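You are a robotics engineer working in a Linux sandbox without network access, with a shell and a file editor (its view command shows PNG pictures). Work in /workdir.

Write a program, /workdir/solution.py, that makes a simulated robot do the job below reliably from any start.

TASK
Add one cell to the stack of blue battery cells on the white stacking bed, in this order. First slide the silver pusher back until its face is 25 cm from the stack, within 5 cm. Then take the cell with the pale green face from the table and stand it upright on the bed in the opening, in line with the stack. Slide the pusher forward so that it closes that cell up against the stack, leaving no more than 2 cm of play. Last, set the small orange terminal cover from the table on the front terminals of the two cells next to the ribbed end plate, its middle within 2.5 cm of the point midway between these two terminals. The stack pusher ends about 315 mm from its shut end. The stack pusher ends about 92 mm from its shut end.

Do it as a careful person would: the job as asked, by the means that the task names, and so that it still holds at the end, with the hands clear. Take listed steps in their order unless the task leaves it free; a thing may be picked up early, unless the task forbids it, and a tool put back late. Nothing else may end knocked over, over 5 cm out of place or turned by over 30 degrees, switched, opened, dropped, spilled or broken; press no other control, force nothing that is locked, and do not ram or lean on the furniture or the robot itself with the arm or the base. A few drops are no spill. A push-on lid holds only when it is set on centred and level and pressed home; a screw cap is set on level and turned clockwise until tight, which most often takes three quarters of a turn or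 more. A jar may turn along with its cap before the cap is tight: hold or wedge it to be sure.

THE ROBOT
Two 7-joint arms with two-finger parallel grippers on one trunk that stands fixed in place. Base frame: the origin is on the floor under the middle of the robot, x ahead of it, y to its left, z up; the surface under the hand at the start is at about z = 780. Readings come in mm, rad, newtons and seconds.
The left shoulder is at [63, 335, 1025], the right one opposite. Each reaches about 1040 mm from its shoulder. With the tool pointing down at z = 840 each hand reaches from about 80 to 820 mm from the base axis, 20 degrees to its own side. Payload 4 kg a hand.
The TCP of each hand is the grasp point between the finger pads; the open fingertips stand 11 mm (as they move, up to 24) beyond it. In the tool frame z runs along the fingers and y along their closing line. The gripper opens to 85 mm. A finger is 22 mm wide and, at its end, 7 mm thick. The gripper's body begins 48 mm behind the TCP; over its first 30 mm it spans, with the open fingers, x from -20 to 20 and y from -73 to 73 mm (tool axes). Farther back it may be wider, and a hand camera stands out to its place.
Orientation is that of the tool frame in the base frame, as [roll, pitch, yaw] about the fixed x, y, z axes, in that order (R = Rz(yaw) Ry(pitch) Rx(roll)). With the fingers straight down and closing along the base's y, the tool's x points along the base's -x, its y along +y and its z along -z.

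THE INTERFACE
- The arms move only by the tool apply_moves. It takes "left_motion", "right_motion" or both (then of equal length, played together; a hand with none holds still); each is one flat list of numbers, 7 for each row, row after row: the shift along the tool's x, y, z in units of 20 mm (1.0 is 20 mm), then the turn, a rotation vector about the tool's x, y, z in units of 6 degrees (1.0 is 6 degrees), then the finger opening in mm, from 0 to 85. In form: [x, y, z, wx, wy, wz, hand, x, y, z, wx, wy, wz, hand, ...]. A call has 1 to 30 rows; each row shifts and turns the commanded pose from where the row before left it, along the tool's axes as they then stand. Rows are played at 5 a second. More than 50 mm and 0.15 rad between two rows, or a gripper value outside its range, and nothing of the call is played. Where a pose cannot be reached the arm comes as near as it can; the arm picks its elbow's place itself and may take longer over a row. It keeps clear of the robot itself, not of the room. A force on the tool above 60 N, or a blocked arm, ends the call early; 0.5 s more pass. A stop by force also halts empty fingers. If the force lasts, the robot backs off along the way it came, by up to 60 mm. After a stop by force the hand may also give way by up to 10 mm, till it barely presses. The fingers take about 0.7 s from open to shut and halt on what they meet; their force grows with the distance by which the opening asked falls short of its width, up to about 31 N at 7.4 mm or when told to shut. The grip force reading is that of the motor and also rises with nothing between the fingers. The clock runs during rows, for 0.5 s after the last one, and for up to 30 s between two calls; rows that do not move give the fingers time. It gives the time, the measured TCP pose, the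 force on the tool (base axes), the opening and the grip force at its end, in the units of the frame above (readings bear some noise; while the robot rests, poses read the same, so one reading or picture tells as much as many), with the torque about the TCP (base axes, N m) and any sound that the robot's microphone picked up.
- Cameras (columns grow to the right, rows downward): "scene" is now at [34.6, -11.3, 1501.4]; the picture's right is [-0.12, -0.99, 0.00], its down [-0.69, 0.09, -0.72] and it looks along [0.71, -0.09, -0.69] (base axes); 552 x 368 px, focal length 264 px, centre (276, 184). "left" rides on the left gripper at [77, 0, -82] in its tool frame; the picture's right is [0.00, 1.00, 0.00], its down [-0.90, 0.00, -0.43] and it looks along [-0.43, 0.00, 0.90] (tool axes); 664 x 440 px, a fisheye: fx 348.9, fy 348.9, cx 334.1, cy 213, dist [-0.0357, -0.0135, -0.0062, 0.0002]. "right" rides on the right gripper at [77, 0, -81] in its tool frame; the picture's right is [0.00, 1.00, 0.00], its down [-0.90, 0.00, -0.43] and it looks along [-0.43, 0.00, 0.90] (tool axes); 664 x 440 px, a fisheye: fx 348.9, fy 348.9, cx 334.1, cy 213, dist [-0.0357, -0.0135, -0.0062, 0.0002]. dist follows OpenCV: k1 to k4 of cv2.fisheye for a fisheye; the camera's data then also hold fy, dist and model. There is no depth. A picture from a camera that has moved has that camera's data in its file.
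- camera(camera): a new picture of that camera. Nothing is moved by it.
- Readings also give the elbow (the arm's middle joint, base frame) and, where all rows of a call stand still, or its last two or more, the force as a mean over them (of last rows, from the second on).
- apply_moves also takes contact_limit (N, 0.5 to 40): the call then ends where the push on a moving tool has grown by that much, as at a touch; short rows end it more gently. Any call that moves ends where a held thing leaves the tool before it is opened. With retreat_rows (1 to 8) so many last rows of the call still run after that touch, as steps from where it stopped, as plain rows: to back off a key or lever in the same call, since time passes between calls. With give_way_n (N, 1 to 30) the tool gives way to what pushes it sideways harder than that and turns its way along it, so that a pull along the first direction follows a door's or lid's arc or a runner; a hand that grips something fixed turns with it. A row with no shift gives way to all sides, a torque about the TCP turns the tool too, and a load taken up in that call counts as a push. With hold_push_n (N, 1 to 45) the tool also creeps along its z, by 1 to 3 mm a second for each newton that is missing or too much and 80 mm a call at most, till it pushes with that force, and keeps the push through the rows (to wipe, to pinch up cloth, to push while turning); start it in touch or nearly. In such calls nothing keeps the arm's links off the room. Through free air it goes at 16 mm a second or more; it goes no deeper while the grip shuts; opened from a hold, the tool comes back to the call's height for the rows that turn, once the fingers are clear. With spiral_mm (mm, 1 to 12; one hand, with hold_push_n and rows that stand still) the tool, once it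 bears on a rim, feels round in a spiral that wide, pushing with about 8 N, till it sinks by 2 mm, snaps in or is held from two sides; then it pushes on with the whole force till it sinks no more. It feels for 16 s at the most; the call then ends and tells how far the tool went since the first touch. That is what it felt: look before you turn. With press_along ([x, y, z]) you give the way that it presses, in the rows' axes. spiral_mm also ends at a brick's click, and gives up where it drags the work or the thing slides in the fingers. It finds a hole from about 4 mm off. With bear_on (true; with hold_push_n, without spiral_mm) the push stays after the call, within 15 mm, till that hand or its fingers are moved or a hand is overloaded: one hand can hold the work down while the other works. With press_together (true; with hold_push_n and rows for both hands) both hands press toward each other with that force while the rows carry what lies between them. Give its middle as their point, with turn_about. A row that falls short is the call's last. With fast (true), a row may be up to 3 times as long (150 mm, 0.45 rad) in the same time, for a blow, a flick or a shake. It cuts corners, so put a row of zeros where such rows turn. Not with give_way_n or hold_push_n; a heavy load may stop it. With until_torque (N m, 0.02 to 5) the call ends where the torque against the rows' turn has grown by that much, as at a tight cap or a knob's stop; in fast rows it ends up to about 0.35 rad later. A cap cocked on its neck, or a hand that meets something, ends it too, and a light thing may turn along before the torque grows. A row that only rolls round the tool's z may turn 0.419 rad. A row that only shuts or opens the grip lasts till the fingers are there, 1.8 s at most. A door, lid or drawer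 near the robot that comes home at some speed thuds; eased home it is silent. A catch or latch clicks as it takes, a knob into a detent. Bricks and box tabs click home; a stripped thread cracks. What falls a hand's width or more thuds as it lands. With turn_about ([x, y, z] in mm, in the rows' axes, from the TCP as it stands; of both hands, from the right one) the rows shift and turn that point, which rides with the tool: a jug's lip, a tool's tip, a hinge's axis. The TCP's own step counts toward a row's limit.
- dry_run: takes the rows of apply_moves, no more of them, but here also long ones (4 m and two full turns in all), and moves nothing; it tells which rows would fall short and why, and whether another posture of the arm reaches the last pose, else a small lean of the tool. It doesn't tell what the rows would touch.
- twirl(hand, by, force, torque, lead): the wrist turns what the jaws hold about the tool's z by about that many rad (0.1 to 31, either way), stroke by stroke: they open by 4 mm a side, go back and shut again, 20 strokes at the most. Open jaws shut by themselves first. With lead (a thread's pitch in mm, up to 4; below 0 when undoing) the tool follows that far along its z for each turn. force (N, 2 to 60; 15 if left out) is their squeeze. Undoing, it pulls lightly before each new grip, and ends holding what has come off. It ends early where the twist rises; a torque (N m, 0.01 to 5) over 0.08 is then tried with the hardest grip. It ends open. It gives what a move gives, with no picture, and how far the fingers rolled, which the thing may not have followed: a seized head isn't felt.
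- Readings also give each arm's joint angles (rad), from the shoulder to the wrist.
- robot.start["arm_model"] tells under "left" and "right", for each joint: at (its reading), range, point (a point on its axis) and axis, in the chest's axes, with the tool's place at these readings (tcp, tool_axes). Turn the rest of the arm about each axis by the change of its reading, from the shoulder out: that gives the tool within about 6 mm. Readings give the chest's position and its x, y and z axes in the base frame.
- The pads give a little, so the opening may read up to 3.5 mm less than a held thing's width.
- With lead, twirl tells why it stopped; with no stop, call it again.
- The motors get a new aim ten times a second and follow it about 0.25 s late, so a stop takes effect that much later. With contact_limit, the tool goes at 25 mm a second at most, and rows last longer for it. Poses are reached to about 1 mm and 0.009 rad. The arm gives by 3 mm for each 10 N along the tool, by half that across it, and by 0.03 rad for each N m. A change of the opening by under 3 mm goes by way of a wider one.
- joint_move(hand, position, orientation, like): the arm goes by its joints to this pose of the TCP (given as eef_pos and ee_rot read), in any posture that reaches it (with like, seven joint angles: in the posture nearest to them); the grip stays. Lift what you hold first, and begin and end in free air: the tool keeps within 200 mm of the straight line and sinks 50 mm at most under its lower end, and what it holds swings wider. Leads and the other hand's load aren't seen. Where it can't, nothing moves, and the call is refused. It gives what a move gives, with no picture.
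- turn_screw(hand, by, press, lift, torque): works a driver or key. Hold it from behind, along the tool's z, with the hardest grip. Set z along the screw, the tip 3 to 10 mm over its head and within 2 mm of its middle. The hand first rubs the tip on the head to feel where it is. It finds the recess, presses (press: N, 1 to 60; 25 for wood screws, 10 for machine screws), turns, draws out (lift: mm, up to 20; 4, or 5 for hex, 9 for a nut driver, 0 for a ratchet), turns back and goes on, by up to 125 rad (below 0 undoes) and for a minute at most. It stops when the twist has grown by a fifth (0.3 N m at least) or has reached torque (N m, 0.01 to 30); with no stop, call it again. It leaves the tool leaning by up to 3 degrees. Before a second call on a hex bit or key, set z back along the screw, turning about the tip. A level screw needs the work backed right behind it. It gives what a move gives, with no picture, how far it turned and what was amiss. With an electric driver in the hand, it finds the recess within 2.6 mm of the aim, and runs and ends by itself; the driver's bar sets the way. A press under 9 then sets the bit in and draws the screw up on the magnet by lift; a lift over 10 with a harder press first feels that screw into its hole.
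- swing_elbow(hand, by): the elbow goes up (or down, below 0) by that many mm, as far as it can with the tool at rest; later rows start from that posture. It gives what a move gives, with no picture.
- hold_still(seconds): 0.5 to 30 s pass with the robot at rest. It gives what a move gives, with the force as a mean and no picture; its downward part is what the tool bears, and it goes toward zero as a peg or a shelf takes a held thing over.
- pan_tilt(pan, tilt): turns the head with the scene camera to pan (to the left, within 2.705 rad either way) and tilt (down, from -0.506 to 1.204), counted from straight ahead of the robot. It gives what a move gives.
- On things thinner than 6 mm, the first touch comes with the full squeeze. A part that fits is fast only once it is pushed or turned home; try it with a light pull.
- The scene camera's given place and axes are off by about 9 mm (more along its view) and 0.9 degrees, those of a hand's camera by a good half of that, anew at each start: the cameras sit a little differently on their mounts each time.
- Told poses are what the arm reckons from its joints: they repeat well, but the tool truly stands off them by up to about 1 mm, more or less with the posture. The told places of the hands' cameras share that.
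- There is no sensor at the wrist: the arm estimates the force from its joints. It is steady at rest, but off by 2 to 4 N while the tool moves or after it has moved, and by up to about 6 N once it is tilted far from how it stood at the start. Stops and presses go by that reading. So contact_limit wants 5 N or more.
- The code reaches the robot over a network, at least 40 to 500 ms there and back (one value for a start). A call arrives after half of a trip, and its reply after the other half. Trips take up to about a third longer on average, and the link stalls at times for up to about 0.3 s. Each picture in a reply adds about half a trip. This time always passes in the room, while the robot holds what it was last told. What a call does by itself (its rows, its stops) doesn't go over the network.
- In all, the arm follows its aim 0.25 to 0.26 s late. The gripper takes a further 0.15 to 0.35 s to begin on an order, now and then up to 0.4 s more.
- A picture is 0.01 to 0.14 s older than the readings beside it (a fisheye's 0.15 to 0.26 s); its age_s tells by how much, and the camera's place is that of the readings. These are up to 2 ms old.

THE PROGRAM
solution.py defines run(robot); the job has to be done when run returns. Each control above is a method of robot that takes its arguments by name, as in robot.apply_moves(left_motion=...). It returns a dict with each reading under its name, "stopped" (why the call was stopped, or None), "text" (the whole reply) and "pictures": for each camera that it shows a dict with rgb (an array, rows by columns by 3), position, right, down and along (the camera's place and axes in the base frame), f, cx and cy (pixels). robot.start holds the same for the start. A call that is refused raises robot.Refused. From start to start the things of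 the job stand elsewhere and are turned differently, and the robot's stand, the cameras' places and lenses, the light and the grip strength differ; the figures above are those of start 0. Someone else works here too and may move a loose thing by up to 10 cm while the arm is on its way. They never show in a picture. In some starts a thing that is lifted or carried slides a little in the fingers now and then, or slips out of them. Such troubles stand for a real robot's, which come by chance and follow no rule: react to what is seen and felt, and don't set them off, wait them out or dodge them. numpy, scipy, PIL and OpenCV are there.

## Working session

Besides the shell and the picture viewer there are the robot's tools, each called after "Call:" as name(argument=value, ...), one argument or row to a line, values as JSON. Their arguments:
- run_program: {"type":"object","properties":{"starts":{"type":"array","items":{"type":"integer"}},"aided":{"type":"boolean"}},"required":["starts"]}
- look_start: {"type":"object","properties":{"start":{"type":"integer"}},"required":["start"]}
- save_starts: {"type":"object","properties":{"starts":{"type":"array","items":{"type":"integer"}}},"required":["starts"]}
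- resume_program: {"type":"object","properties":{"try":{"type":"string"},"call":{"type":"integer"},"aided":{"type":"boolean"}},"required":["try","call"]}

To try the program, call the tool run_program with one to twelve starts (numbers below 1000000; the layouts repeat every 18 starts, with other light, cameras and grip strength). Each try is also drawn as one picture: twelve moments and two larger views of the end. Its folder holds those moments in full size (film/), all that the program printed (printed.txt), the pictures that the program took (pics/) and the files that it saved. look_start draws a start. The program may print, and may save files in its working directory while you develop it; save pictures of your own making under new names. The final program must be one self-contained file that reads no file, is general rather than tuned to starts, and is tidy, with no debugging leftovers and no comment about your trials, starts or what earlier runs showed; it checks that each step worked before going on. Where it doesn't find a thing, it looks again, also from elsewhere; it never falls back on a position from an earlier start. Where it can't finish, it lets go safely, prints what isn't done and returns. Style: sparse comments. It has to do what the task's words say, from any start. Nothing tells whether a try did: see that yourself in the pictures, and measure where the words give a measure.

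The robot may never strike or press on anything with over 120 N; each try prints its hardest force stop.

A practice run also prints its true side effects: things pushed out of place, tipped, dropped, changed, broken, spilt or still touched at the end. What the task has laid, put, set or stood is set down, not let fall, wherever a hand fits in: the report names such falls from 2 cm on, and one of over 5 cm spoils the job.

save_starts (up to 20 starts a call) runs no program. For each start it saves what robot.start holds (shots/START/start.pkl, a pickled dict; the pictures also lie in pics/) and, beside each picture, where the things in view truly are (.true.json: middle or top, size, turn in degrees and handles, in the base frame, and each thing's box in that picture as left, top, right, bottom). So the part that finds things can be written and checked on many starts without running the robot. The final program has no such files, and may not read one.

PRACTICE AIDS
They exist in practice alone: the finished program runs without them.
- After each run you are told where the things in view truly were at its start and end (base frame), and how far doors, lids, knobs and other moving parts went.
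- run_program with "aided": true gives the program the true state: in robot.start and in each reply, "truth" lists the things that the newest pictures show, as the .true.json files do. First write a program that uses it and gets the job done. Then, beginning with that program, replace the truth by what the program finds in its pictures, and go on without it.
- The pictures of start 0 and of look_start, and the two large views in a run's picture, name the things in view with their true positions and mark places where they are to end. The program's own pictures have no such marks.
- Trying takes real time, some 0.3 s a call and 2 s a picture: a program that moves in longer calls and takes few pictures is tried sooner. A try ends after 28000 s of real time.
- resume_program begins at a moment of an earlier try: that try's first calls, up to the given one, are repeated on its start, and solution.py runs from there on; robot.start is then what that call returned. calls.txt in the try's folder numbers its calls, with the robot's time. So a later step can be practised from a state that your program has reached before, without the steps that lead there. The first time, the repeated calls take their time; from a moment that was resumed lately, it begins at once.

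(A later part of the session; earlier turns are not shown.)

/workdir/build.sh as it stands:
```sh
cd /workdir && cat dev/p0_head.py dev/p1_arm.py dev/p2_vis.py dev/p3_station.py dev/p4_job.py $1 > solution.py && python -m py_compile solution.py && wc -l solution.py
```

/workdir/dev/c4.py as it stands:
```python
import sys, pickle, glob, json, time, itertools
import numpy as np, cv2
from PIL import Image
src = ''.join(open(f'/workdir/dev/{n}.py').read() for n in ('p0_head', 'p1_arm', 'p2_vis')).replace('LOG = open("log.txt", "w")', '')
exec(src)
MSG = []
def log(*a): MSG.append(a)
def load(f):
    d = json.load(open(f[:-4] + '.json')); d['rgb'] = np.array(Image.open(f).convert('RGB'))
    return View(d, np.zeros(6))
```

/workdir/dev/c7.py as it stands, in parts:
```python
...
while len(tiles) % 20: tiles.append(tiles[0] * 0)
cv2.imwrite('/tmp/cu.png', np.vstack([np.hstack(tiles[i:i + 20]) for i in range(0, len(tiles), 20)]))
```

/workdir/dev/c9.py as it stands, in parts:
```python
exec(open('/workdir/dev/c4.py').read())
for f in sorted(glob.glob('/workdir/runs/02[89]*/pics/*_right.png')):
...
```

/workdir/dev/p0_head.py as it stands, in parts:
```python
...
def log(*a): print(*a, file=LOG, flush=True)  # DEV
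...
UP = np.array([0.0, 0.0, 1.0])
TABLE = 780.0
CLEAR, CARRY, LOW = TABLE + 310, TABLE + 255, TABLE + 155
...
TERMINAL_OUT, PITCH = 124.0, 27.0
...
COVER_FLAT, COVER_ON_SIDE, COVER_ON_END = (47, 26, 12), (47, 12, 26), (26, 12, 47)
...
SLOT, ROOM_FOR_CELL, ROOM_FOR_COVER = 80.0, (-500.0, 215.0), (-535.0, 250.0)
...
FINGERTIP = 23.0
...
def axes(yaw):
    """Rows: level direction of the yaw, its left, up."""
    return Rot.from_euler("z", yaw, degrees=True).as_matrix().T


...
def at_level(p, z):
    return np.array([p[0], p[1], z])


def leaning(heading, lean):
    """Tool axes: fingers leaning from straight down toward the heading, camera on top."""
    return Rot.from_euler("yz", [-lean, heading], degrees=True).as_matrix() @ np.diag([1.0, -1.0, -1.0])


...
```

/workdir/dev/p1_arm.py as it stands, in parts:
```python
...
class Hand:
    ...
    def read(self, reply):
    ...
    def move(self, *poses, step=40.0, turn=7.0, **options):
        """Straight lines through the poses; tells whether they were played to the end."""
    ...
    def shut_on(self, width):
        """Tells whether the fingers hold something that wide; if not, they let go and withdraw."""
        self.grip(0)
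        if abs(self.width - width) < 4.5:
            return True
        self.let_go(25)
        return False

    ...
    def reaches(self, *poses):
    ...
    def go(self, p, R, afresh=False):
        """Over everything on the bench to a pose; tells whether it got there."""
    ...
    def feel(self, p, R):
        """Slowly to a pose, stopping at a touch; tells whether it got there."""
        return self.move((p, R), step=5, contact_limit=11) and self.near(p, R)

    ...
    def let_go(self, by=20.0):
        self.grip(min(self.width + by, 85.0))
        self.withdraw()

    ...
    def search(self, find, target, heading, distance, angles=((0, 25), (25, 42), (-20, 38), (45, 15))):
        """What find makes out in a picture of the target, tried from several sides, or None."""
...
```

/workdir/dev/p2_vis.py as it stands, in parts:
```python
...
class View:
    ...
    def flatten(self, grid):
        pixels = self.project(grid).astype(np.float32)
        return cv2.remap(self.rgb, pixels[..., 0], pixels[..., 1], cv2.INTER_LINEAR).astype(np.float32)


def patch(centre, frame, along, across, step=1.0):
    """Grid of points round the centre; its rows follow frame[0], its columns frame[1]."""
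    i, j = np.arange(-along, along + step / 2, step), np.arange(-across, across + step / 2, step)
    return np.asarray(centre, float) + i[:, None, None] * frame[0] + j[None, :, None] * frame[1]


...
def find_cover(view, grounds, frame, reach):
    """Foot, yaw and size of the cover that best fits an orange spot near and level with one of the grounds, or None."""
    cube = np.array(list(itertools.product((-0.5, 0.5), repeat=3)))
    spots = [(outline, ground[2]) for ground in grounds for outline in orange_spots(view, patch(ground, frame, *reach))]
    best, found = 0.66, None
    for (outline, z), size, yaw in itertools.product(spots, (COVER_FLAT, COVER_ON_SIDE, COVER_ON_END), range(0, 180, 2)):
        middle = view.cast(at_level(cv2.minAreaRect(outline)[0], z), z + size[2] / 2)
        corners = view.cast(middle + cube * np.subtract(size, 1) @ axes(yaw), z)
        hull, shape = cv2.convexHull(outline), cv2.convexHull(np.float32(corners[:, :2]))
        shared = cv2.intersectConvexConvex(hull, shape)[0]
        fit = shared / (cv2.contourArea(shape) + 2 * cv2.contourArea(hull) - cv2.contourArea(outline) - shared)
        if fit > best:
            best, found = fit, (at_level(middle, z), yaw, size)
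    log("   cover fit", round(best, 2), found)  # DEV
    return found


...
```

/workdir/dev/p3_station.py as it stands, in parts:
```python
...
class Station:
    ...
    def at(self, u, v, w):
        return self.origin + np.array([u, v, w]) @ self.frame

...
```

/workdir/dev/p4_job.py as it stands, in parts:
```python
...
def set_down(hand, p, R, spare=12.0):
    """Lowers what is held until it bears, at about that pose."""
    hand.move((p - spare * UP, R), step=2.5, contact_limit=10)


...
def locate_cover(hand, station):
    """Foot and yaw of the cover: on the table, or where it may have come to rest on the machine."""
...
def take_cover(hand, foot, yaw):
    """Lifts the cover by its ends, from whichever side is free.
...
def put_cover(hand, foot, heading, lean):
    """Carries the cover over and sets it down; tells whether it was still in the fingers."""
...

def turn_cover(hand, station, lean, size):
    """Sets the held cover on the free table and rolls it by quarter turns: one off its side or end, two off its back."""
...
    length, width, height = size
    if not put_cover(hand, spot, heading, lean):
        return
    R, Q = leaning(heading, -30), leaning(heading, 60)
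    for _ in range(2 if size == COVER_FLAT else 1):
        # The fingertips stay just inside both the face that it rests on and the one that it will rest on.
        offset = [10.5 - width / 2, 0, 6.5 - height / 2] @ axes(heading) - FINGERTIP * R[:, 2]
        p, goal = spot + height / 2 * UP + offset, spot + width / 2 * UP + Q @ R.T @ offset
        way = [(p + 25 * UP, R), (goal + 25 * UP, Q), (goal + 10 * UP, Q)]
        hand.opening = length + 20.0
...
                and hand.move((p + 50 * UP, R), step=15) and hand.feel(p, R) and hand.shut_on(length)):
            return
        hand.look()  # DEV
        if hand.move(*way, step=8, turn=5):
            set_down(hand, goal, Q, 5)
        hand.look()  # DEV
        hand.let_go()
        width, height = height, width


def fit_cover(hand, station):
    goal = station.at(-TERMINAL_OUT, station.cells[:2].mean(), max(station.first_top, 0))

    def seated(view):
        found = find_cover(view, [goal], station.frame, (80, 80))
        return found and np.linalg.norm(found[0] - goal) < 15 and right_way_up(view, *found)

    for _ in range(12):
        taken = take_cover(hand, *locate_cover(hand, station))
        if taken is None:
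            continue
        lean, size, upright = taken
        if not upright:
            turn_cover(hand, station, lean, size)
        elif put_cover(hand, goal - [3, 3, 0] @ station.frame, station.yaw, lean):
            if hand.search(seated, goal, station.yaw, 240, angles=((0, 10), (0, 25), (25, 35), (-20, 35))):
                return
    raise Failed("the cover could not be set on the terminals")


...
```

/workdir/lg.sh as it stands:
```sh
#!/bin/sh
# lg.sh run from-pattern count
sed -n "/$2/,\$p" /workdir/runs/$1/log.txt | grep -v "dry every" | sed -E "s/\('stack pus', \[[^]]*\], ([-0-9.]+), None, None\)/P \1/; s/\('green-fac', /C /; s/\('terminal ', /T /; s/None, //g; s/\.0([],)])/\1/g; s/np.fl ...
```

View /tmp/m.png

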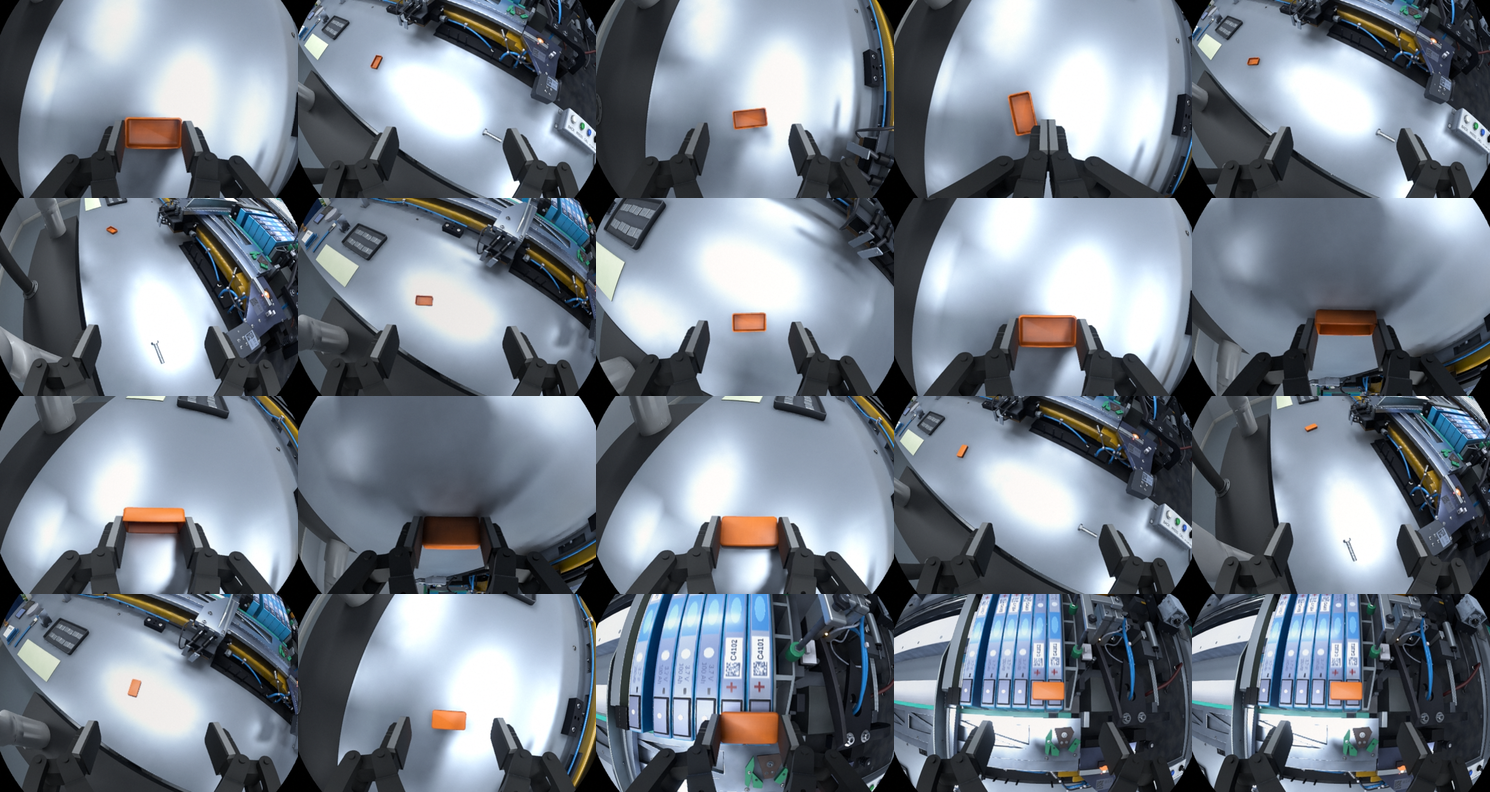

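```bash
cd /workdir; ./lg.sh 032_start121 "right 398.5" 22 | sed -E 's/P 6.9, C \[901, -83, 922\], 180, 0\), //' | cut -c1-150; ./lg.sh 032_start121 "right 508.9" 24 | sed -E 's/P 6.9, C \[901, -83, 922\], 180, 0\), //' | cut -c1-150
```

```text
 . right 398.5 [363.9 117. 808.6] off [0. 0. 0.] F [ 0.3 -0.8 0.7] w 46.6 [ 0.3 0.9 -0.7 1.8 0.1 0.4 1. ] stopped in row 9 (right hand): the force on 
 . right 400.1 [363.9 117.2 808.7] off [0. 0.2 0.1] F [-0.4 -1. 0.7] w 59.2 [ 0.3 0.9 -0.7 1.8 0.1 0.4 1. ] 
 . right 401.5 [364.3 117.2 854.1] off [0.4 0.2 0.5] F [ 0.5 -0.2 -0.1] w 59.2 [ 0.3 0.8 -0.7 1.8 0.1 0.5 1. ] 
 . right 403.3 [ 363.4 118.7 1089.8] off [-0.5 1.7 -0.2] F [ 0.9 -0.7 0.3] w 85.1 [ 0.2 0.5 -0.9 1.4 -0. 1.1 0.9] 
 . right 404.3 [ 363.7 118.7 1089.8] off [-0.2 1.7 -0.2] F [ 0.4 -1.1 1.3] w 85.1 [ 0.2 0.5 -0.9 1.4 -0. 1.1 0.9] 
 go right [360.4 131.8 935. ] 105 20
 . right 406.7 [ 360.2 132. 1090. ] off [-0.2 0.2 0. ] F [ 1. -1.6 0.2] w 85.1 [ 0.7 0.4 -0.3 1.2 -0.2 1.3 1. ] 
 . right 409.0 [360.1 131.6 934.4] off [-0.3 -0.2 -0.6] F [ 0.4 -1.1 0.5] w 67.3 [ 0.6 0.6 -0.3 1.6 -0.2 0.8 1.1] 
 . right 411.4 [360.5 131.9 856.2] off [ 0.1 0.1 -0.2] F [ 1.2 1.6 -1.4] w 67.3 [1.2 1.1 0. 0.8 0.3 1.7 0.6] 
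 . right 414.0 [360.3 132.2 806.5] off [-0.1 0.4 0.1] F [-0.6 3.6 0. ] w 67.3 [1.2 1.1 0.1 0.9 0.3 1.6 0.6] 
 . right 416.2 [360.2 132.2 806.7] off [-0.2 0.4 0.3] F [-0.9 3.4 0.2] w 0.0 [1.2 1.1 0.1 0.9 0.3 1.6 0.6] 
 . right 418.0 [360.2 132.2 806.7] off [-0.2 0.4 0.3] F [-1. 3.1 0. ] w 24.8 [1.2 1.1 0.1 0.9 0.3 1.6 0.6] 
 . right 419.4 [360.3 131.9 852.1] off [-0.1 0.1 0.7] F [-1.2 1.8 -0.9] w 24.8 [1.2 1.1 0.1 0.8 0.3 1.6 0.6] 
 . right 421.6 [ 360.3 131.8 1026.4] off [ -0.1 -0. -63.6] F [ 0.7 2.1 -1.5] w 85.1 [1.3 1. 0.4 0.5 0.1 2.1 0.9] 
 . right 422.6 [ 360.3 131.8 1026.2] off [ -0.1 -0. -63.8] F [ 0.7 1.7 -1.4] w 85.1 [1.3 1. 0.4 0.5 0.1 2.1 0.9] 
 go right [ 264. -263.1 1076.8] 30 43
 . right 423.4 [ 360.3 130.8 1031.2] off [ 0. -1. -58.8] F [ 1.4 1.5 -1.2] w 85.1 [1.3 1. 0.4 0.5 0.1 2. 0.9] 
 . right 424.4 [ 360.3 130.8 1031.2] off [ 0. -1. -58.8] F [ 1.4 1.3 -1.1] w 85.1 [1.3 1. 0.4 0.5 0.1 2. 0.9] 
 . right 428.6 [ 265.1 -263. 1077.3] off [1.1 0.1 0.5] F [-1.6 0. 1.8] w 85.1 [ 1.1 -0.9 0.2 2.4 0.6 1. -0.6] 
 . right 429.4 [ 265.2 -262.8 1077.4] off [1.2 0.3 0.6] F [-1.6 0.2 1.4] w 85.1 [ 1.1 -0.9 0.2 2.4 0.5 1. -0.6] 
 truth [T [362, 68, 786], 15, 180)]
 cover fit 0.67 (([359.2, 59.2, 780. ]), 8, (47, 12, 26))
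 . right 508.9 [363.5 116.9 806.5] off [0. 0. 0.] F [ 1.7 -1.3 0.5] w 47.4 [ 0.3 0.9 -0.7 1.8 0. 0.3 1.1] stopped in row 9 (right hand): the force on 
 . right 510.5 [363.5 116.9 806.5] off [0. 0. 0.] F [ 1.5 -1. 0. ] w 59.2 [ 0.3 0.9 -0.7 1.8 0. 0.3 1.1] 
 . right 511.9 [363. 117. 851.5] off [-0.5 0.1 0. ] F [ 1. -1. 0.9] w 59.2 [ 0.3 0.8 -0.7 1.8 -0. 0.4 1.1] 
 . right 513.9 [ 363.8 117.4 1089.7] off [ 0.3 0.5 -0.3] F [ 0.8 -1.1 1.1] w 85.1 [ 0.2 0.5 -0.8 1.4 -0.1 1.1 1. ] 
 . right 514.9 [ 363.7 117.4 1089.2] off [ 0.2 0.5 -0.8] F [ 1.4 -1.2 1.3] w 85.1 [ 0.2 0.5 -0.8 1.4 -0.1 1.1 1. ] 
 go right [360.4 131.8 935. ] 105 20
 . right 517.1 [ 360.1 132.3 1090.3] off [-0.3 0.5 0.3] F [ 1.3 -1. -0.1] w 85.1 [ 0.7 0.4 -0.3 1.2 -0.2 1.3 1. ] 
 . right 519.4 [360.9 131.4 935.1] off [ 0.5 -0.4 0.1] F [ 1. -1. -0.4] w 67.3 [ 0.6 0.6 -0.3 1.6 -0.2 0.8 1.1] 
 . right 521.7 [360.6 131.7 857.7] off [ 0.2 -0.1 1.3] F [-0.3 2.9 0.1] w 67.3 [1.2 1.1 0.1 0.8 0.3 1.6 0.6] 
 . right 524.3 [360.6 131.5 806.3] off [ 0.2 -0.3 -0.1] F [ 0.8 2.8 -1.2] w 67.3 [1.2 1.1 0.1 0.9 0.3 1.6 0.6] 
 . right 526.1 [360.7 131.6 806.8] off [ 0.3 -0.2 0.4] F [ 0.9 2.6 -1. ] w 46.6 [1.2 1.1 0.1 0.9 0.3 1.6 0.6] 
 . right 526.9 [360.7 131.6 806.8] off [ 0.3 -0.2 0.4] F [ 1. 2.7 -1. ] w 46.6 [1.2 1.1 0.1 0.9 0.3 1.6 0.6] 
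 truth [T [363, 124, 786], -165, 180)]
 . right 532.5 [368.2 103.3 812.9] off [ 0.2 -0.1 0.9] F [-0.4 -0.3 1.8] w 46.6 [-0.2 1.4 -1.1 1.9 -0.1 0.2 1.7] 
 . right 534.6 [368.4 103.8 800.8] off [0. 0. 0.] F [ 1.4 -0.2 2.9] w 46.6 [-0.2 1.4 -1.1 1.9 -0. 0.2 1.7] stopped in row 6 (right hand): the force on
 . right 535.4 [368.3 103.8 800.8] off [-0.1 0. 0. ] F [ 1.6 -0.1 3.2] w 46.6 [-0.2 1.4 -1.1 1.9 -0. 0.2 1.7] 
 truth [T [364, 124, 793], -165, 90)]
 . right 537.2 [368.1 103.7 800.6] off [-0.3 -0.1 -0.2] F [0.8 0.2 1.7] w 67.3 [-0.2 1.4 -1.1 1.9 -0. 0.2 1.7] 
 . right 538.6 [368.1 104.2 845.8] off [-0.3 0.4 0. ] F [ 1.8 -0.4 1.6] w 67.3 [-0.2 1.3 -1.1 1.9 -0.1 0.2 1.6] 
 . right 540.7 [ 366.7 104.8 1090. ] off [-1.7 1. 0. ] F [ 1.9 -0.6 0.7] w 85.1 [-0.3 0.8 -1.3 1.8 -0.3 0.6 1.3] 
 . right 541.7 [ 366.7 104.9 1089.9] off [-1.7 1.1 -0.1] F [ 1.2 -0.5 1.5] w 85.1 [-0.3 0.8 -1.3 1.8 -0.3 0.6 1.3] 
 go right [358.6 138.6 935. ] 105 20
 . right 545.4 [ 358.7 138.6 1090.5] off [ 0.1 -0. 0.5] F [1.7 0.1 0.4] w 85.1 [ 0.7 0.5 -0.3 1.2 -0.2 1.3 1. ] 
 . right 547.6 [358.3 138.2 934.8] off [-0.3 -0.4 -0.2] F [-0.7 -0.7 0.3] w 67.3 [ 0.7 0.6 -0.3 1.5 -0.2 0.8 1. ] 
```

```bash
cd /workdir; python - <<'EOF'
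s = open('dev/p4_job.py').read()
a, b = s.index('def turn_cover('), s.index('def fit_cover(')
s = s[:a] + '''def roll_cover(hand, foot, heading, size):
    """Rolls the cover by a quarter turn about its length; tells whether the hand held it throughout."""
    length, width, height = size
    R, Q = leaning(heading, -30), leaning(heading, 60)
    # The fingertips stay just short of both the face that it rests on and the one that it will rest on.
    offset = [10.5 - width / 2, 0, 6.5 - height / 2] @ axes(heading) - FINGERTIP * R[:, 2]
    p, goal = foot + height / 2 * UP + offset, foot + width / 2 * UP + Q @ R.T @ offset
    way = [(p + 25 * UP, R), (goal + 25 * UP, Q), (goal + 10 * UP, Q)]
    hand.opening = length + 20.0
    if not (hand.go(at_level(p, LOW), leaning(heading, 20), afresh=True) and hand.reaches(*way)
            and hand.move((p + 50 * UP, R), step=15) and hand.feel(p, R) and hand.shut_on(length)):
        return False
    held = hand.move(*way, step=8, turn=5)
    if held:
        set_down(hand, goal, Q, 5)
    hand.let_go()
    return held


def turn_cover(hand, station, lean, size):
    """Sets the held cover on the free table and rolls it: once off its side or end, twice off its back."""
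    spot, heading = at_level(station.at(*ROOM_FOR_COVER, 0), TABLE), 105
    if put_cover(hand, spot, heading, lean) and roll_cover(hand, spot, heading, size) and size == COVER_FLAT:
        roll_cover(hand, spot, heading, COVER_ON_SIDE)


''' + s[b:]
open('dev/p4_job.py', 'w').write(s)
s = open('dev/p2_vis.py').read()
s = s.replace("best, found = 0.66, None", "best, found = 0.62, None")
open('dev/p2_vis.py', 'w').write(s)
EOF
cat > dev/t_flip2.py <<'EOF'


real_fit = fit_cover


def fit_cover(hand, station):
    mode = int(round(abs(hand.robot.start["right_eef_pos"][0]) * 10)) % 4
    print("mode", mode)
    taken = None
    while taken is None:
        taken = take_cover(hand, *locate_cover(hand, station))
    spot = at_level(station.at(*ROOM_FOR_COVER, 0), TABLE)
    if mode == 0:
        turn_cover(hand, station, taken[0], COVER_FLAT)
    elif mode == 1:
        put_cover(hand, spot, 105, taken[0]) and roll_cover(hand, spot, 105, COVER_FLAT)
    elif mode == 2:
        put_cover(hand, spot, 15, taken[0]) and roll_cover(hand, spot, 105, (26, 47, 12))
    else:
        turn_cover(hand, station, taken[0], COVER_FLAT)
        taken = take_cover(hand, *locate_cover(hand, station))
        taken and put_cover(hand, station.at(-TERMINAL_OUT, -60, 0), station.yaw - 15, taken[0])
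    log("SPOILT", mode)
    real_fit(hand, station)
EOF
sh build.sh dev/t_flip2.py; python - <<'EOF'
import pickle
for s in range(18):
    st = pickle.load(open(f'/workdir/shots/{s}/start.pkl', 'rb')); print(s, int(round(abs(st["right_eef_pos"][0]) * 10)) % 4, end='; ')
EOF
```

```text
1034 solution.py
0 2; 1 3; 2 3; 3 0; 4 0; 5 3; 6 1; 7 0; 8 3; 9 3; 10 3; 11 1; 12 1; 13 0; 14 3; 15 0; 16 1; 17 3; 
```

Call:
run_program(
  starts=[0,1,4,15,16,17],
  aided=true,
)

```text
start 0: the program ran to its end; ended at 730 s after 628 calls; force stops 0; side effects: none; picture: runs/033_start0/film.png
truly, at the start (base frame, mm): stack pusher middle [738.0, 81.0, 899.0], slid to -80.0 (shut 90.0, open -500.0); green-faced battery cell middle [414.0, 89.0, 827.0], turned 109.0 degrees; stacking bed middle [891.0, 307.0, 872.0], turned -90.0 degrees; terminal cover middle [431.0, -199.0, 786.0], turned 94.0 degrees; first two front terminals top [776.0, -221.0, 973.0], turned -90.0 degrees; bolt middle [452.0, -350.0, 789.0], turned -90.0 degrees
truly, at the end (base frame, mm): stack pusher middle [738.0, -6.0, 899.0], slid to 7.0 (shut 90.0, open -500.0); green-faced battery cell middle [900.0, -83.0, 922.0], turned 0.0 degrees; stacking bed middle [891.0, 307.0, 872.0], turned -90.0 degrees; terminal cover middle [778.0, -217.0, 978.0], turned 87.0 degrees; first two front terminals top [777.0, -221.0, 973.0], turned -90.0 degrees; pusher back button middle [510.0, -580.0, 832.0], slid to -0.0 (shut 0.0, open 5.0); height gauge block middle [410.0, 630.0, 825.0], turned -85.0 degrees; busbar middle [423.0, 469.0, 787.0], turned -94.0 degrees; busbar middle [375.0, 469.0, 787.0], turned -93.0 degrees; busbar tray middle [400.0, 470.0, 790.0], turned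 -90.0 degrees; stack press button middle [510.0, -635.0, 832.0], slid to -0.0 (shut 0.0, open 5.0); busbar middle [423.0, 525.0, 787.0], turned -89.0 degrees; busbar middle [375.0, 525.0, 787.0], turned -94.0 degrees; busbar middle [423.0, 413.0, 787.0], turned -91.0 degrees; busbar middle [375.0, 413.0, 787.0], turned -87.0 degrees; bolt middle [452.0, -350.0, 789.0], turned -90.0 degrees
truly, parts that move: stack pusher slides from 90 (shut) to -500 (open) mm: -80 at the start, -214.4 to 7 on the way, 7 at the end; hold-down clamp slides from 0 (shut) to 10 (open) mm: -0 at the start, -0 to -0 on the way, -0 at the end; pusher back button slides from 0 (shut) to 5 (open) mm: -0 at the start, -0 to -0 on the way, -0 at the end; middle cupboard left door turns from 0 (shut) to 110 (open) degrees: 0 at the start, 0 to 0 on the way, 0 at the end; stack press button slides from 0 (shut) to 5 (open) mm: -0 at the start, -0 to -0 on the way, -0 at the end
mode 2
Done.

start 1: the program ran to its end; ended at 509 s after 355 calls; force stops 0; side effects: none; picture: runs/033_start1/film.png
truly, at the start (base frame, mm): stack pusher middle [738.0, 131.0, 899.0], slid to -80.0 (shut 90.0, open -500.0); green-faced battery cell middle [353.0, 149.0, 827.0], turned -37.0 degrees; stacking bed middle [891.0, 357.0, 872.0], turned -90.0 degrees; terminal cover middle [355.0, -131.0, 786.0], turned 2.0 degrees; first two front terminals top [776.0, -171.0, 973.0], turned -90.0 degrees; bolt middle [383.0, -300.0, 789.0], turned -90.0 degrees; busbar middle [375.0, 463.0, 787.0], turned -87.0 degrees; busbar middle [423.0, 463.0, 787.0], turned -91.0 degrees; busbar middle [375.0, 519.0, 787.0], turned -93.0 degrees; busbar middle [423.0, 519.0, 787.0], turned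 -94.0 degrees; busbar tray middle [400.0, 520.0, 790.0], turned -90.0 degrees
truly, at the end (base frame, mm): stack pusher middle [738.0, 44.0, 899.0], slid to 6.9 (shut 90.0, open -500.0); green-faced battery cell middle [901.0, -33.0, 922.0], turned 180.0 degrees; stacking bed middle [891.0, 357.0, 872.0], turned -90.0 degrees; terminal cover middle [780.0, -168.0, 978.0], turned -91.0 degrees; first two front terminals top [777.0, -171.0, 973.0], turned -90.0 degrees; pusher back button middle [510.0, -530.0, 832.0], slid to -0.0 (shut 0.0, open 5.0); stack press button middle [510.0, -585.0, 832.0], slid to -0.0 (shut 0.0, open 5.0); busbar middle [423.0, 463.0, 787.0], turned -91.0 degrees; busbar middle [375.0, 463.0, 787.0], turned -87.0 degrees; busbar middle [423.0, 519.0, 787.0], turned -94.0 degrees; busbar middle [375.0, 519.0, 787.0], turned -93.0 degrees; busbar tray middle [400.0, 520.0, 790.0], turned -90.0 degrees; cell call button middle [510.0, -640.0, 832.0], slid to -0.0 (shut 0.0, open 5.0); busbar middle [423.0, 575.0, 787.0], turned -89.0 degrees; busbar middle [375.0, 575.0, 787.0], turned -94.0 degrees; height gauge block middle [410.0, 680.0, 825.0], turned -85.0 degrees
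truly, parts that move: stack pusher slides from 90 (shut) to -500 (open) mm: -80 at the start, -213.8 to 7 on the way, 6.9 at the end; hold-down clamp slides from 0 (shut) to 10 (open) mm: -0 at the start, -0 to -0 on the way, -0 at the end; pusher back button slides from 0 (shut) to 5 (open) mm: -0 at the start, -0 to -0 on the way, -0 at the end; middle cupboard left door turns from 0 (shut) to 110 (open) degrees: 0 at the start, 0 to 0 on the way, 0 at the end; stack press button slides from 0 (shut) to 5 (open) mm: -0 at the start, -0 to -0 on the way, -0 at the end; cell call button slides from 0 (shut) to 5 (open) mm: -0 at the start, -0 to -0 on the way, -0 at the end; clamp switch turns from -45 (shut) to 45 (open) degrees: -45 at the start, -45 to -45 on the way, -45 at the end
mode 3
Done.

start 4: the program ran to its end; ended at 510 s after 312 calls; force stops 0; side effects: none; picture: runs/033_start4/film.png
truly, at the start (base frame, mm): stack pusher middle [738.0, 31.0, 899.0], slid to -80.0 (shut 90.0, open -500.0); green-faced battery cell middle [329.0, 30.0, 827.0], turned 111.0 degrees; stacking bed middle [891.0, 257.0, 872.0], turned -90.0 degrees; terminal cover middle [324.0, -237.0, 786.0], turned 91.0 degrees; first two front terminals top [776.0, -271.0, 973.0], turned -90.0 degrees
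truly, at the end (base frame, mm): stack pusher middle [738.0, -55.0, 899.0], slid to 6.2 (shut 90.0, open -500.0); green-faced battery cell middle [899.0, -133.0, 922.0], turned 0.0 degrees; stacking bed middle [891.0, 257.0, 872.0], turned -90.0 degrees; terminal cover middle [777.0, -275.0, 979.0], turned -90.0 degrees; first two front terminals top [776.0, -271.0, 973.0], turned -90.0 degrees; height gauge block middle [410.0, 580.0, 825.0], turned -85.0 degrees; busbar middle [423.0, 475.0, 787.0], turned -89.0 degrees; pusher back button middle [510.0, -630.0, 832.0], slid to -0.0 (shut 0.0, open 5.0); busbar middle [375.0, 475.0, 787.0], turned -94.0 degrees; busbar middle [423.0, 419.0, 787.0], turned -94.0 degrees; busbar middle [375.0, 419.0, 787.0], turned -93.0 degrees; busbar tray middle [400.0, 420.0, 790.0], turned -90.0 degrees; bolt middle [363.0, -400.0, 789.0], turned -90.0 degrees; busbar middle [423.0, 363.0, 787.0], turned -91.0 degrees; busbar middle [375.0, 363.0, 787.0], turned -87.0 degrees; stack press button middle [510.0, -685.0, 832.0], slid to -0.0 (shut 0.0, open 5.0)
truly, parts that move: stack pusher slides from 90 (shut) to -500 (open) mm: -80 at the start, -211.3 to 6.2 on the way, 6.2 at the end; hold-down clamp slides from 0 (shut) to 10 (open) mm: -0 at the start, -0 to -0 on the way, -0 at the end; pusher back button slides from 0 (shut) to 5 (open) mm: -0 at the start, -0 to -0 on the way, -0 at the end; middle cupboard left door turns from 0 (shut) to 110 (open) degrees: 0 at the start, 0 to 0 on the way, 0 at the end; stack press button slides from 0 (shut) to 5 (open) mm: -0 at the start, -0 to -0 on the way, -0 at the end
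mode 0
Done.

start 15: the program ran to its end; ended at 511 s after 343 calls; force stops 0; side effects: none; picture: runs/033_start15/film.png
truly, at the start (base frame, mm): stack pusher middle [738.0, 81.0, 899.0], slid to -80.0 (shut 90.0, open -500.0); green-faced battery cell middle [441.0, 100.0, 827.0], turned -90.0 degrees; stacking bed middle [891.0, 307.0, 872.0], turned -90.0 degrees; terminal cover middle [429.0, -199.0, 786.0], turned -151.0 degrees; bolt middle [441.0, -350.0, 789.0], turned -90.0 degrees
truly, at the end (base frame, mm): stack pusher middle [738.0, -6.0, 899.0], slid to 6.8 (shut 90.0, open -500.0); green-faced battery cell middle [901.0, -83.0, 922.0], turned 180.0 degrees; stacking bed middle [891.0, 307.0, 872.0], turned -90.0 degrees; terminal cover middle [778.0, -220.0, 979.0], turned 88.0 degrees; first two front terminals top [776.0, -221.0, 973.0], turned -90.0 degrees; pusher back button middle [510.0, -580.0, 832.0], slid to -0.0 (shut 0.0, open 5.0); height gauge block middle [410.0, 630.0, 825.0], turned -85.0 degrees; stack press button middle [510.0, -635.0, 832.0], slid to -0.0 (shut 0.0, open 5.0); busbar middle [423.0, 469.0, 787.0], turned -94.0 degrees; busbar middle [375.0, 469.0, 787.0], turned -93.0 degrees; busbar tray middle [400.0, 470.0, 790.0], turned -90.0 degrees; busbar middle [423.0, 525.0, 787.0], turned -89.0 degrees; busbar middle [375.0, 525.0, 787.0], turned -94.0 degrees; busbar middle [423.0, 413.0, 787.0], turned -91.0 degrees; busbar middle [375.0, 413.0, 787.0], turned -87.0 degrees; bolt middle [441.0, -350.0, 789.0], turned -90.0 degrees
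truly, parts that move: stack pusher slides from 90 (shut) to -500 (open) mm: -80 at the start, -212.2 to 6.8 on the way, 6.8 at the end; hold-down clamp slides from 0 (shut) to 10 (open) mm: -0 at the start, -0 to -0 on the way, -0 at the end; pusher back button slides from 0 (shut) to 5 (open) mm: -0 at the start, -0 to -0 on the way, -0 at the end; middle cupboard left door turns from 0 (shut) to 110 (open) degrees: 0 at the start, 0 to 0 on the way, 0 at the end; stack press button slides from 0 (shut) to 5 (open) mm: -0 at the start, -0 to -0 on the way, -0 at the end
mode 0
Done.

start 16: the program ran to its end; ended at 545 s after 376 calls; force stops 0; side effects: none; picture: runs/033_start16/film.png
truly, at the start (base frame, mm): stack pusher middle [788.0, 131.0, 899.0], slid to -80.0 (shut 90.0, open -500.0); green-faced battery cell middle [514.0, 150.0, 827.0], turned -90.0 degrees; stacking bed middle [941.0, 357.0, 872.0], turned -90.0 degrees; terminal cover middle [499.0, -134.0, 786.0], turned -75.0 degrees; first two front terminals top [826.0, -171.0, 973.0], turned -90.0 degrees; bolt middle [514.0, -300.0, 789.0], turned -90.0 degrees
truly, at the end (base frame, mm): stack pusher middle [788.0, 44.0, 899.0], slid to 7.2 (shut 90.0, open -500.0); green-faced battery cell middle [951.0, -34.0, 922.0], turned 180.0 degrees; stacking bed middle [941.0, 357.0, 872.0], turned -90.0 degrees; terminal cover middle [828.0, -167.0, 978.0], turned -90.0 degrees; first two front terminals top [826.0, -171.0, 973.0], turned -90.0 degrees; pusher back button middle [560.0, -530.0, 832.0], slid to -0.0 (shut 0.0, open 5.0); busbar middle [425.0, 463.0, 787.0], turned -87.0 degrees; stack press button middle [560.0, -585.0, 832.0], slid to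 -0.0 (shut 0.0, open 5.0); busbar middle [425.0, 519.0, 787.0], turned -93.0 degrees; busbar tray middle [450.0, 520.0, 790.0], turned -90.0 degrees; busbar middle [473.0, 463.0, 787.0], turned -91.0 degrees; busbar middle [473.0, 519.0, 787.0], turned -94.0 degrees; busbar middle [425.0, 575.0, 787.0], turned -94.0 degrees; busbar middle [473.0, 575.0, 787.0], turned -89.0 degrees; height gauge block middle [460.0, 680.0, 825.0], turned -85.0 degrees; cell call button middle [560.0, -640.0, 832.0], slid to -0.0 (shut 0.0, open 5.0)
truly, parts that move: stack pusher slides from 90 (shut) to -500 (open) mm: -80 at the start, -214.1 to 7.2 on the way, 7.2 at the end; hold-down clamp slides from 0 (shut) to 10 (open) mm: -0 at the start, -0 to -0 on the way, -0 at the end; pusher back button slides from 0 (shut) to 5 (open) mm: -0 at the start, -0 to -0 on the way, -0 at the end; middle cupboard left door turns from 0 (shut) to 110 (open) degrees: 0 at the start, 0 to 0 on the way, 0 at the end; stack press button slides from 0 (shut) to 5 (open) mm: -0 at the start, -0 to -0 on the way, -0 at the end; cell call button slides from 0 (shut) to 5 (open) mm: -0 at the start, -0 to -0 on the way, -0 at the end
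mode 1
Done.

start 17: the program ran to its end; ended at 528 s after 314 calls; force stops 0; side effects: none; picture: runs/033_start17/film.png
truly, at the start (base frame, mm): stack pusher middle [738.0, 131.0, 899.0], slid to -80.0 (shut 90.0, open -500.0); green-faced battery cell middle [387.0, 169.0, 827.0], turned 46.0 degrees; stacking bed middle [891.0, 357.0, 872.0], turned -90.0 degrees; terminal cover middle [375.0, -170.0, 786.0], turned 17.0 degrees; first two front terminals top [776.0, -171.0, 973.0], turned -90.0 degrees; bolt middle [397.0, -300.0, 789.0], turned -90.0 degrees; busbar middle [423.0, 463.0, 787.0], turned -91.0 degrees; busbar middle [375.0, 463.0, 787.0], turned -87.0 degrees
truly, at the end (base frame, mm): stack pusher middle [738.0, 43.0, 899.0], slid to 7.5 (shut 90.0, open -500.0); green-faced battery cell middle [901.0, -34.0, 922.0], turned 0.0 degrees; stacking bed middle [891.0, 357.0, 872.0], turned -90.0 degrees; terminal cover middle [778.0, -175.0, 979.0], turned -90.0 degrees; first two front terminals top [776.0, -171.0, 973.0], turned -90.0 degrees; pusher back button middle [510.0, -530.0, 832.0], slid to -0.0 (shut 0.0, open 5.0); stack press button middle [510.0, -585.0, 832.0], slid to -0.0 (shut 0.0, open 5.0); busbar middle [423.0, 463.0, 787.0], turned -91.0 degrees; busbar middle [375.0, 463.0, 787.0], turned -87.0 degrees; busbar middle [423.0, 519.0, 787.0], turned -94.0 degrees; busbar middle [375.0, 519.0, 787.0], turned -93.0 degrees; busbar tray middle [400.0, 520.0, 790.0], turned -90.0 degrees; cell call button middle [510.0, -640.0, 832.0], slid to -0.0 (shut 0.0, open 5.0); busbar middle [423.0, 575.0, 787.0], turned -89.0 degrees; busbar middle [375.0, 575.0, 787.0], turned -94.0 degrees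; height gauge block middle [410.0, 680.0, 825.0], turned -85.0 degrees
truly, parts that move: stack pusher slides from 90 (shut) to -500 (open) mm: -80 at the start, -212.1 to 7.5 on the way, 7.5 at the end; hold-down clamp slides from 0 (shut) to 10 (open) mm: -0 at the start, -0 to -0 on the way, -0 at the end; pusher back button slides from 0 (shut) to 5 (open) mm: -0 at the start, -0 to -0 on the way, -0 at the end; middle cupboard left door turns from 0 (shut) to 110 (open) degrees: 0 at the start, 0 to 0 on the way, 0 at the end; stack press button slides from 0 (shut) to 5 (open) mm: -0 at the start, -0 to -0 on the way, -0 at the end; cell call button slides from 0 (shut) to 5 (open) mm: -0 at the start, -0 to -0 on the way, -0 at the end
mode 3
Done.
```

```bash
cd /workdir; for s in 0 1 4 15 16 17; do echo "== $s"; sed -n '/SPOILT/,$p' runs/033_start$s/log.txt | grep -E "truth|cover fit|grooves|left the tool|refused|fall short" | python -c "
import sys,re
t=''
for l in sys.stdin:
    if 'truth' in l:
        m=re.search(r\"terminal ', (\[.*?\]), None, ([-0-9.]+), ([0-9.]+)\",l); t=m.groups() if m else '?'
    elif 'fit' in l: print(t, re.sub(r'\s+',' ',l.replace('array','').replace('cover fit',''))[:70])
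    else: print('      ', l.strip()[:90] if 'left the' not in l else 'SLIP')
"; done; grep -c "left the tool" runs/033_*/log.txt
```

```text
== 0
('[365.0, 126.0, 803.0]', '105.0', '90')  0.62 None 
('[365.0, 126.0, 803.0]', '105.0', '90')  0.62 None 
('[365.0, 126.0, 803.0]', '105.0', '90')  0.62 None 
('[365.0, 126.0, 803.0]', '105.0', '90')  0.7 (([367.3, 134. , 780. ]), 36, (26, 12, 47)) 
('[365.0, 126.0, 803.0]', '105.0', '90')  0.84 (([365., 127., 780.]), 18, (26, 12, 47)) 
       grooves 0.002 0.001
('[365.0, 126.0, 786.0]', '105.0', '180')  0.62 None 
('[365.0, 126.0, 786.0]', '105.0', '180')  0.62 None 
('[365.0, 126.0, 786.0]', '105.0', '180')  0.8 (([366.1, 129.3, 780. ]), 100, (47, 26, 12)) 
('[365.0, 126.0, 786.0]', '105.0', '180')  0.93 (([365.4, 127.2, 780. ]), 104, (47, 26, 12)) 
       grooves 0.335 0.208
('[365.0, 126.0, 786.0]', '-165.0', '0')  0.62 None 
('[365.0, 126.0, 786.0]', '-165.0', '0')  0.62 None 
('[365.0, 126.0, 786.0]', '-165.0', '0')  0.79 (([365.5, 129.7, 780. ]), 18, (47, 26, 12)) 
('[365.0, 126.0, 786.0]', '-165.0', '0')  0.93 (([364.8, 128.7, 780. ]), 16, (47, 26, 12)) 
       grooves 0.025 0.001
('[778.0, -217.0, 978.0]', '87.0', '7')  0.93 (([ 780.2, -215.2, 974.4]), 88, (47, 26, 12)) 
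       grooves 0.004 0.003
== 1
('[778.0, -135.0, 983.0]', '-105.0', '90')  0.62 None 
('[778.0, -135.0, 983.0]', '-105.0', '90')  0.62 None 
('[778.0, -135.0, 983.0]', '-105.0', '90')  0.62 None 
('[778.0, -135.0, 983.0]', '-105.0', '90')  0.62 None 
('[778.0, -135.0, 983.0]', '-105.0', '90')  0.62 None 
('[778.0, -135.0, 983.0]', '-105.0', '90')  0.62 None 
('[778.0, -135.0, 983.0]', '-105.0', '90')  0.9 (([ 778.5, -134.5, 970.1]), 76, (47, 12, 26)) 
('[778.0, -135.0, 983.0]', '-105.0', '90')  0.88 (([ 777.2, -134.3, 970.1]), 74, (47, 12, 26)) 
       grooves 0.007 0.0
       SLIP
('[409.0, 69.0, 786.0]', '-10.0', '180')  0.87 (([408.2, 66.8, 780. ]), 168, (47, 12, 26)) 
('[409.0, 69.0, 786.0]', '-10.0', '180')  0.93 (([409.3, 69.2, 780. ]), 170, (47, 26, 12)) 
       grooves 0.246 0.322
('[366.0, 179.0, 786.0]', '15.0', '0')  0.62 None 
('[366.0, 179.0, 786.0]', '15.0', '0')  0.62 None 
('[366.0, 179.0, 786.0]', '15.0', '0')  0.86 (([367.3, 181. , 780. ]), 16, (47, 26, 12)) 
('[366.0, 179.0, 786.0]', '15.0', '0')  0.96 (([366. , 178.7, 780. ]), 16, (47, 26, 12)) 
       grooves 0.012 0.001
('[780.0, -168.0, 978.0]', '-91.0', '7')  0.95 (([ 780.8, -166.9, 973.3]), 90, (47, 26, 12)) 
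       grooves 0.007 0.013
== 4
?  0.62 None 
?  0.62 None 
?  0.62 (([363.3, 70. , 780. ]), 178, (26, 12, 47)) 
?  0.88 (([365. , 74.3, 780. ]), 14, (47, 26, 12)) 
       grooves 0.389 0.235
('[366.0, 75.0, 786.0]', '15.0', '0')  0.62 None 
('[366.0, 75.0, 786.0]', '15.0', '0')  0.62 None 
('[366.0, 75.0, 786.0]', '15.0', '0')  0.77 (([367.6, 75.1, 780. ]), 20, (47, 26, 12)) 
('[366.0, 75.0, 786.0]', '15.0', '0')  0.92 (([365.5, 74.2, 780. ]), 14, (47, 26, 12)) 
       grooves 0.02 0.002
('[777.0, -275.0, 979.0]', '-90.0', '0')  0.93 (([ 777.8, -276.7, 973.3]), 90, (47, 26, 12)) 
       grooves 0.009 0.015
== 15
('[365.0, 124.0, 786.0]', '-165.0', '180')  0.62 None 
('[365.0, 124.0, 786.0]', '-165.0', '180')  0.62 None 
('[365.0, 124.0, 786.0]', '-165.0', '180')  0.76 (([364.6, 125.4, 780. ]), 20, (47, 26, 12)) 
('[365.0, 124.0, 786.0]', '-165.0', '180')  0.91 (([364.9, 124.7, 780. ]), 14, (47, 26, 12)) 
('[347.0, 188.0, 786.0]', '-165.0', '180')  0.62 None 
('[347.0, 188.0, 786.0]', '-165.0', '180')  0.62 None 
('[347.0, 188.0, 786.0]', '-165.0', '180')  0.81 (([347.6, 190. , 780. ]), 20, (47, 26, 12)) 
('[347.0, 188.0, 786.0]', '-165.0', '180')  0.91 (([346.6, 188.5, 780. ]), 16, (47, 26, 12)) 
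       grooves 0.382 0.217
('[365.0, 124.0, 786.0]', '-165.0', '0')  0.62 None 
('[365.0, 124.0, 786.0]', '-165.0', '0')  0.62 None 
('[365.0, 124.0, 786.0]', '-165.0', '0')  0.82 (([365.2, 125.9, 780. ]), 18, (47, 26, 12)) 
('[365.0, 124.0, 786.0]', '-165.0', '0')  0.94 (([364.8, 125.3, 780. ]), 16, (47, 26, 12)) 
       grooves 0.026 0.001
('[778.0, -220.0, 979.0]', '88.0', '8')  0.94 (([ 778.6, -220.1, 974.3]), 90, (47, 26, 12)) 
       grooves 0.006 0.008
== 16
('[414.0, 176.0, 793.0]', '15.0', '90')  0.62 None 
('[414.0, 176.0, 793.0]', '15.0', '90')  0.62 None 
('[414.0, 176.0, 793.0]', '15.0', '90')  0.69 (([415.5, 179.3, 780. ]), 20, (47, 12, 26)) 
('[414.0, 176.0, 793.0]', '15.0', '90')  0.87 (([413.1, 175.9, 780. ]), 16, (47, 12, 26)) 
       grooves 0.01 0.0
?  0.62 None 
?  0.62 None 
?  0.81 (([412.3, 182.3, 780. ]), 20, (47, 26, 12)) 
?  0.92 (([411.7, 180.7, 780. ]), 16, (47, 26, 12)) 
('[370.0, 128.0, 786.0]', '15.0', '180')  0.62 None 
('[370.0, 128.0, 786.0]', '15.0', '180')  0.62 None 
('[370.0, 128.0, 786.0]', '15.0', '180')  0.81 (([369.4, 129.3, 780. ]), 18, (47, 26, 12)) 
('[370.0, 128.0, 786.0]', '15.0', '180')  0.93 (([368.9, 128.4, 780. ]), 16, (47, 26, 12)) 
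       grooves 0.385 0.242
('[413.0, 180.0, 786.0]', '15.0', '0')  0.62 None 
('[413.0, 180.0, 786.0]', '15.0', '0')  0.62 None 
('[413.0, 180.0, 786.0]', '15.0', '0')  0.83 (([412.3, 182.2, 780. ]), 18, (47, 26, 12)) 
('[413.0, 180.0, 786.0]', '15.0', '0')  0.94 (([411.3, 181. , 780. ]), 16, (47, 26, 12)) 
       grooves 0.003 0.001
('[828.0, -167.0, 978.0]', '-90.0', '7')  0.94 (([ 828.1, -165.6, 972.9]), 90, (47, 26, 12)) 
       grooves 0.003 0.006
== 17
('[406.0, 9.0, 786.0]', '18.0', '180')  0.76 (([405.8, 5.2, 780. ]), 12, (47, 12, 26)) 
('[406.0, 9.0, 786.0]', '18.0', '180')  0.92 (([406.5, 7.3, 780. ]), 16, (47, 26, 12)) 
       grooves 0.344 0.284
('[365.0, 174.0, 786.0]', '15.0', '0')  0.62 None 
('[365.0, 174.0, 786.0]', '15.0', '0')  0.62 None 
('[365.0, 174.0, 786.0]', '15.0', '0')  0.83 (([366.6, 173.8, 780. ]), 18, (47, 26, 12)) 
('[365.0, 174.0, 786.0]', '15.0', '0')  0.94 (([365.5, 172.5, 780. ]), 16, (47, 26, 12)) 
       grooves 0.013 0.0
('[778.0, -175.0, 979.0]', '-90.0', '0')  0.96 (([ 778.9, -176.7, 973.2]), 90, (47, 26, 12)) 
       grooves 0.007 0.003
runs/033_start0/log.txt:0
runs/033_start1/log.txt:2
runs/033_start15/log.txt:0
runs/033_start16/log.txt:0
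runs/033_start17/log.txt:0
runs/033_start4/log.txt:0
```

```bash
cd /workdir; cat > dev/c10.py <<'EOF'
exec(open('/workdir/dev/c4.py').read())
tiles = []
for f in sorted(glob.glob('/workdir/runs/03[123]*/pics/*_right.png')):
    v = load(f)
    if v.p[2] < 1120 or v.p[0] > 450 or v.R[2, 2] > -0.8 or int(f.split('/')[-1][:3]) < 200: continue
    grid = patch([380, 0, 780], axes(0), 130, 290)
    im = v.flatten(grid)
    red, green, blue = cv2.GaussianBlur(im, (0, 0), 0.8).transpose(2, 0, 1)
    m = (red - blue > 0.25 * red + 15) & (red - green > np.where(red > 240, 0.5, 1.0) * (green - blue))
    if m.sum() < 150: continue
    c = np.median(np.argwhere(m), 0)[::-1]
    MSG.clear(); find_cover(v, [np.array([380, 0, 780.])], axes(0), (130, 290))
    a = cv2.getRectSubPix(im[..., ::-1].astype(np.uint8), (80, 80), tuple(c)); b = cv2.getRectSubPix(cv2.merge([np.uint8(m) * 255] * 3), (80, 80), tuple(c))
    cv2.putText(a, '%.2f' % MSG[-1][1], (1, 9), 0, 0.35, (0, 160, 0)); tiles.append((MSG[-1][1], np.vstack([a, b])))
tiles = [t for _, t in sorted(tiles, key=lambda t: t[0])][:36]
while len(tiles) % 12: tiles.append(tiles[0] * 0)
cv2.imwrite('/tmp/cu.png', cv2.resize(np.vstack([np.hstack(tiles[i:i + 12]) for i in range(0, len(tiles), 12)]), None, fx=1.5, fy=1.5))
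EOF
python dev/c10.py
```

```text
(no output)
```

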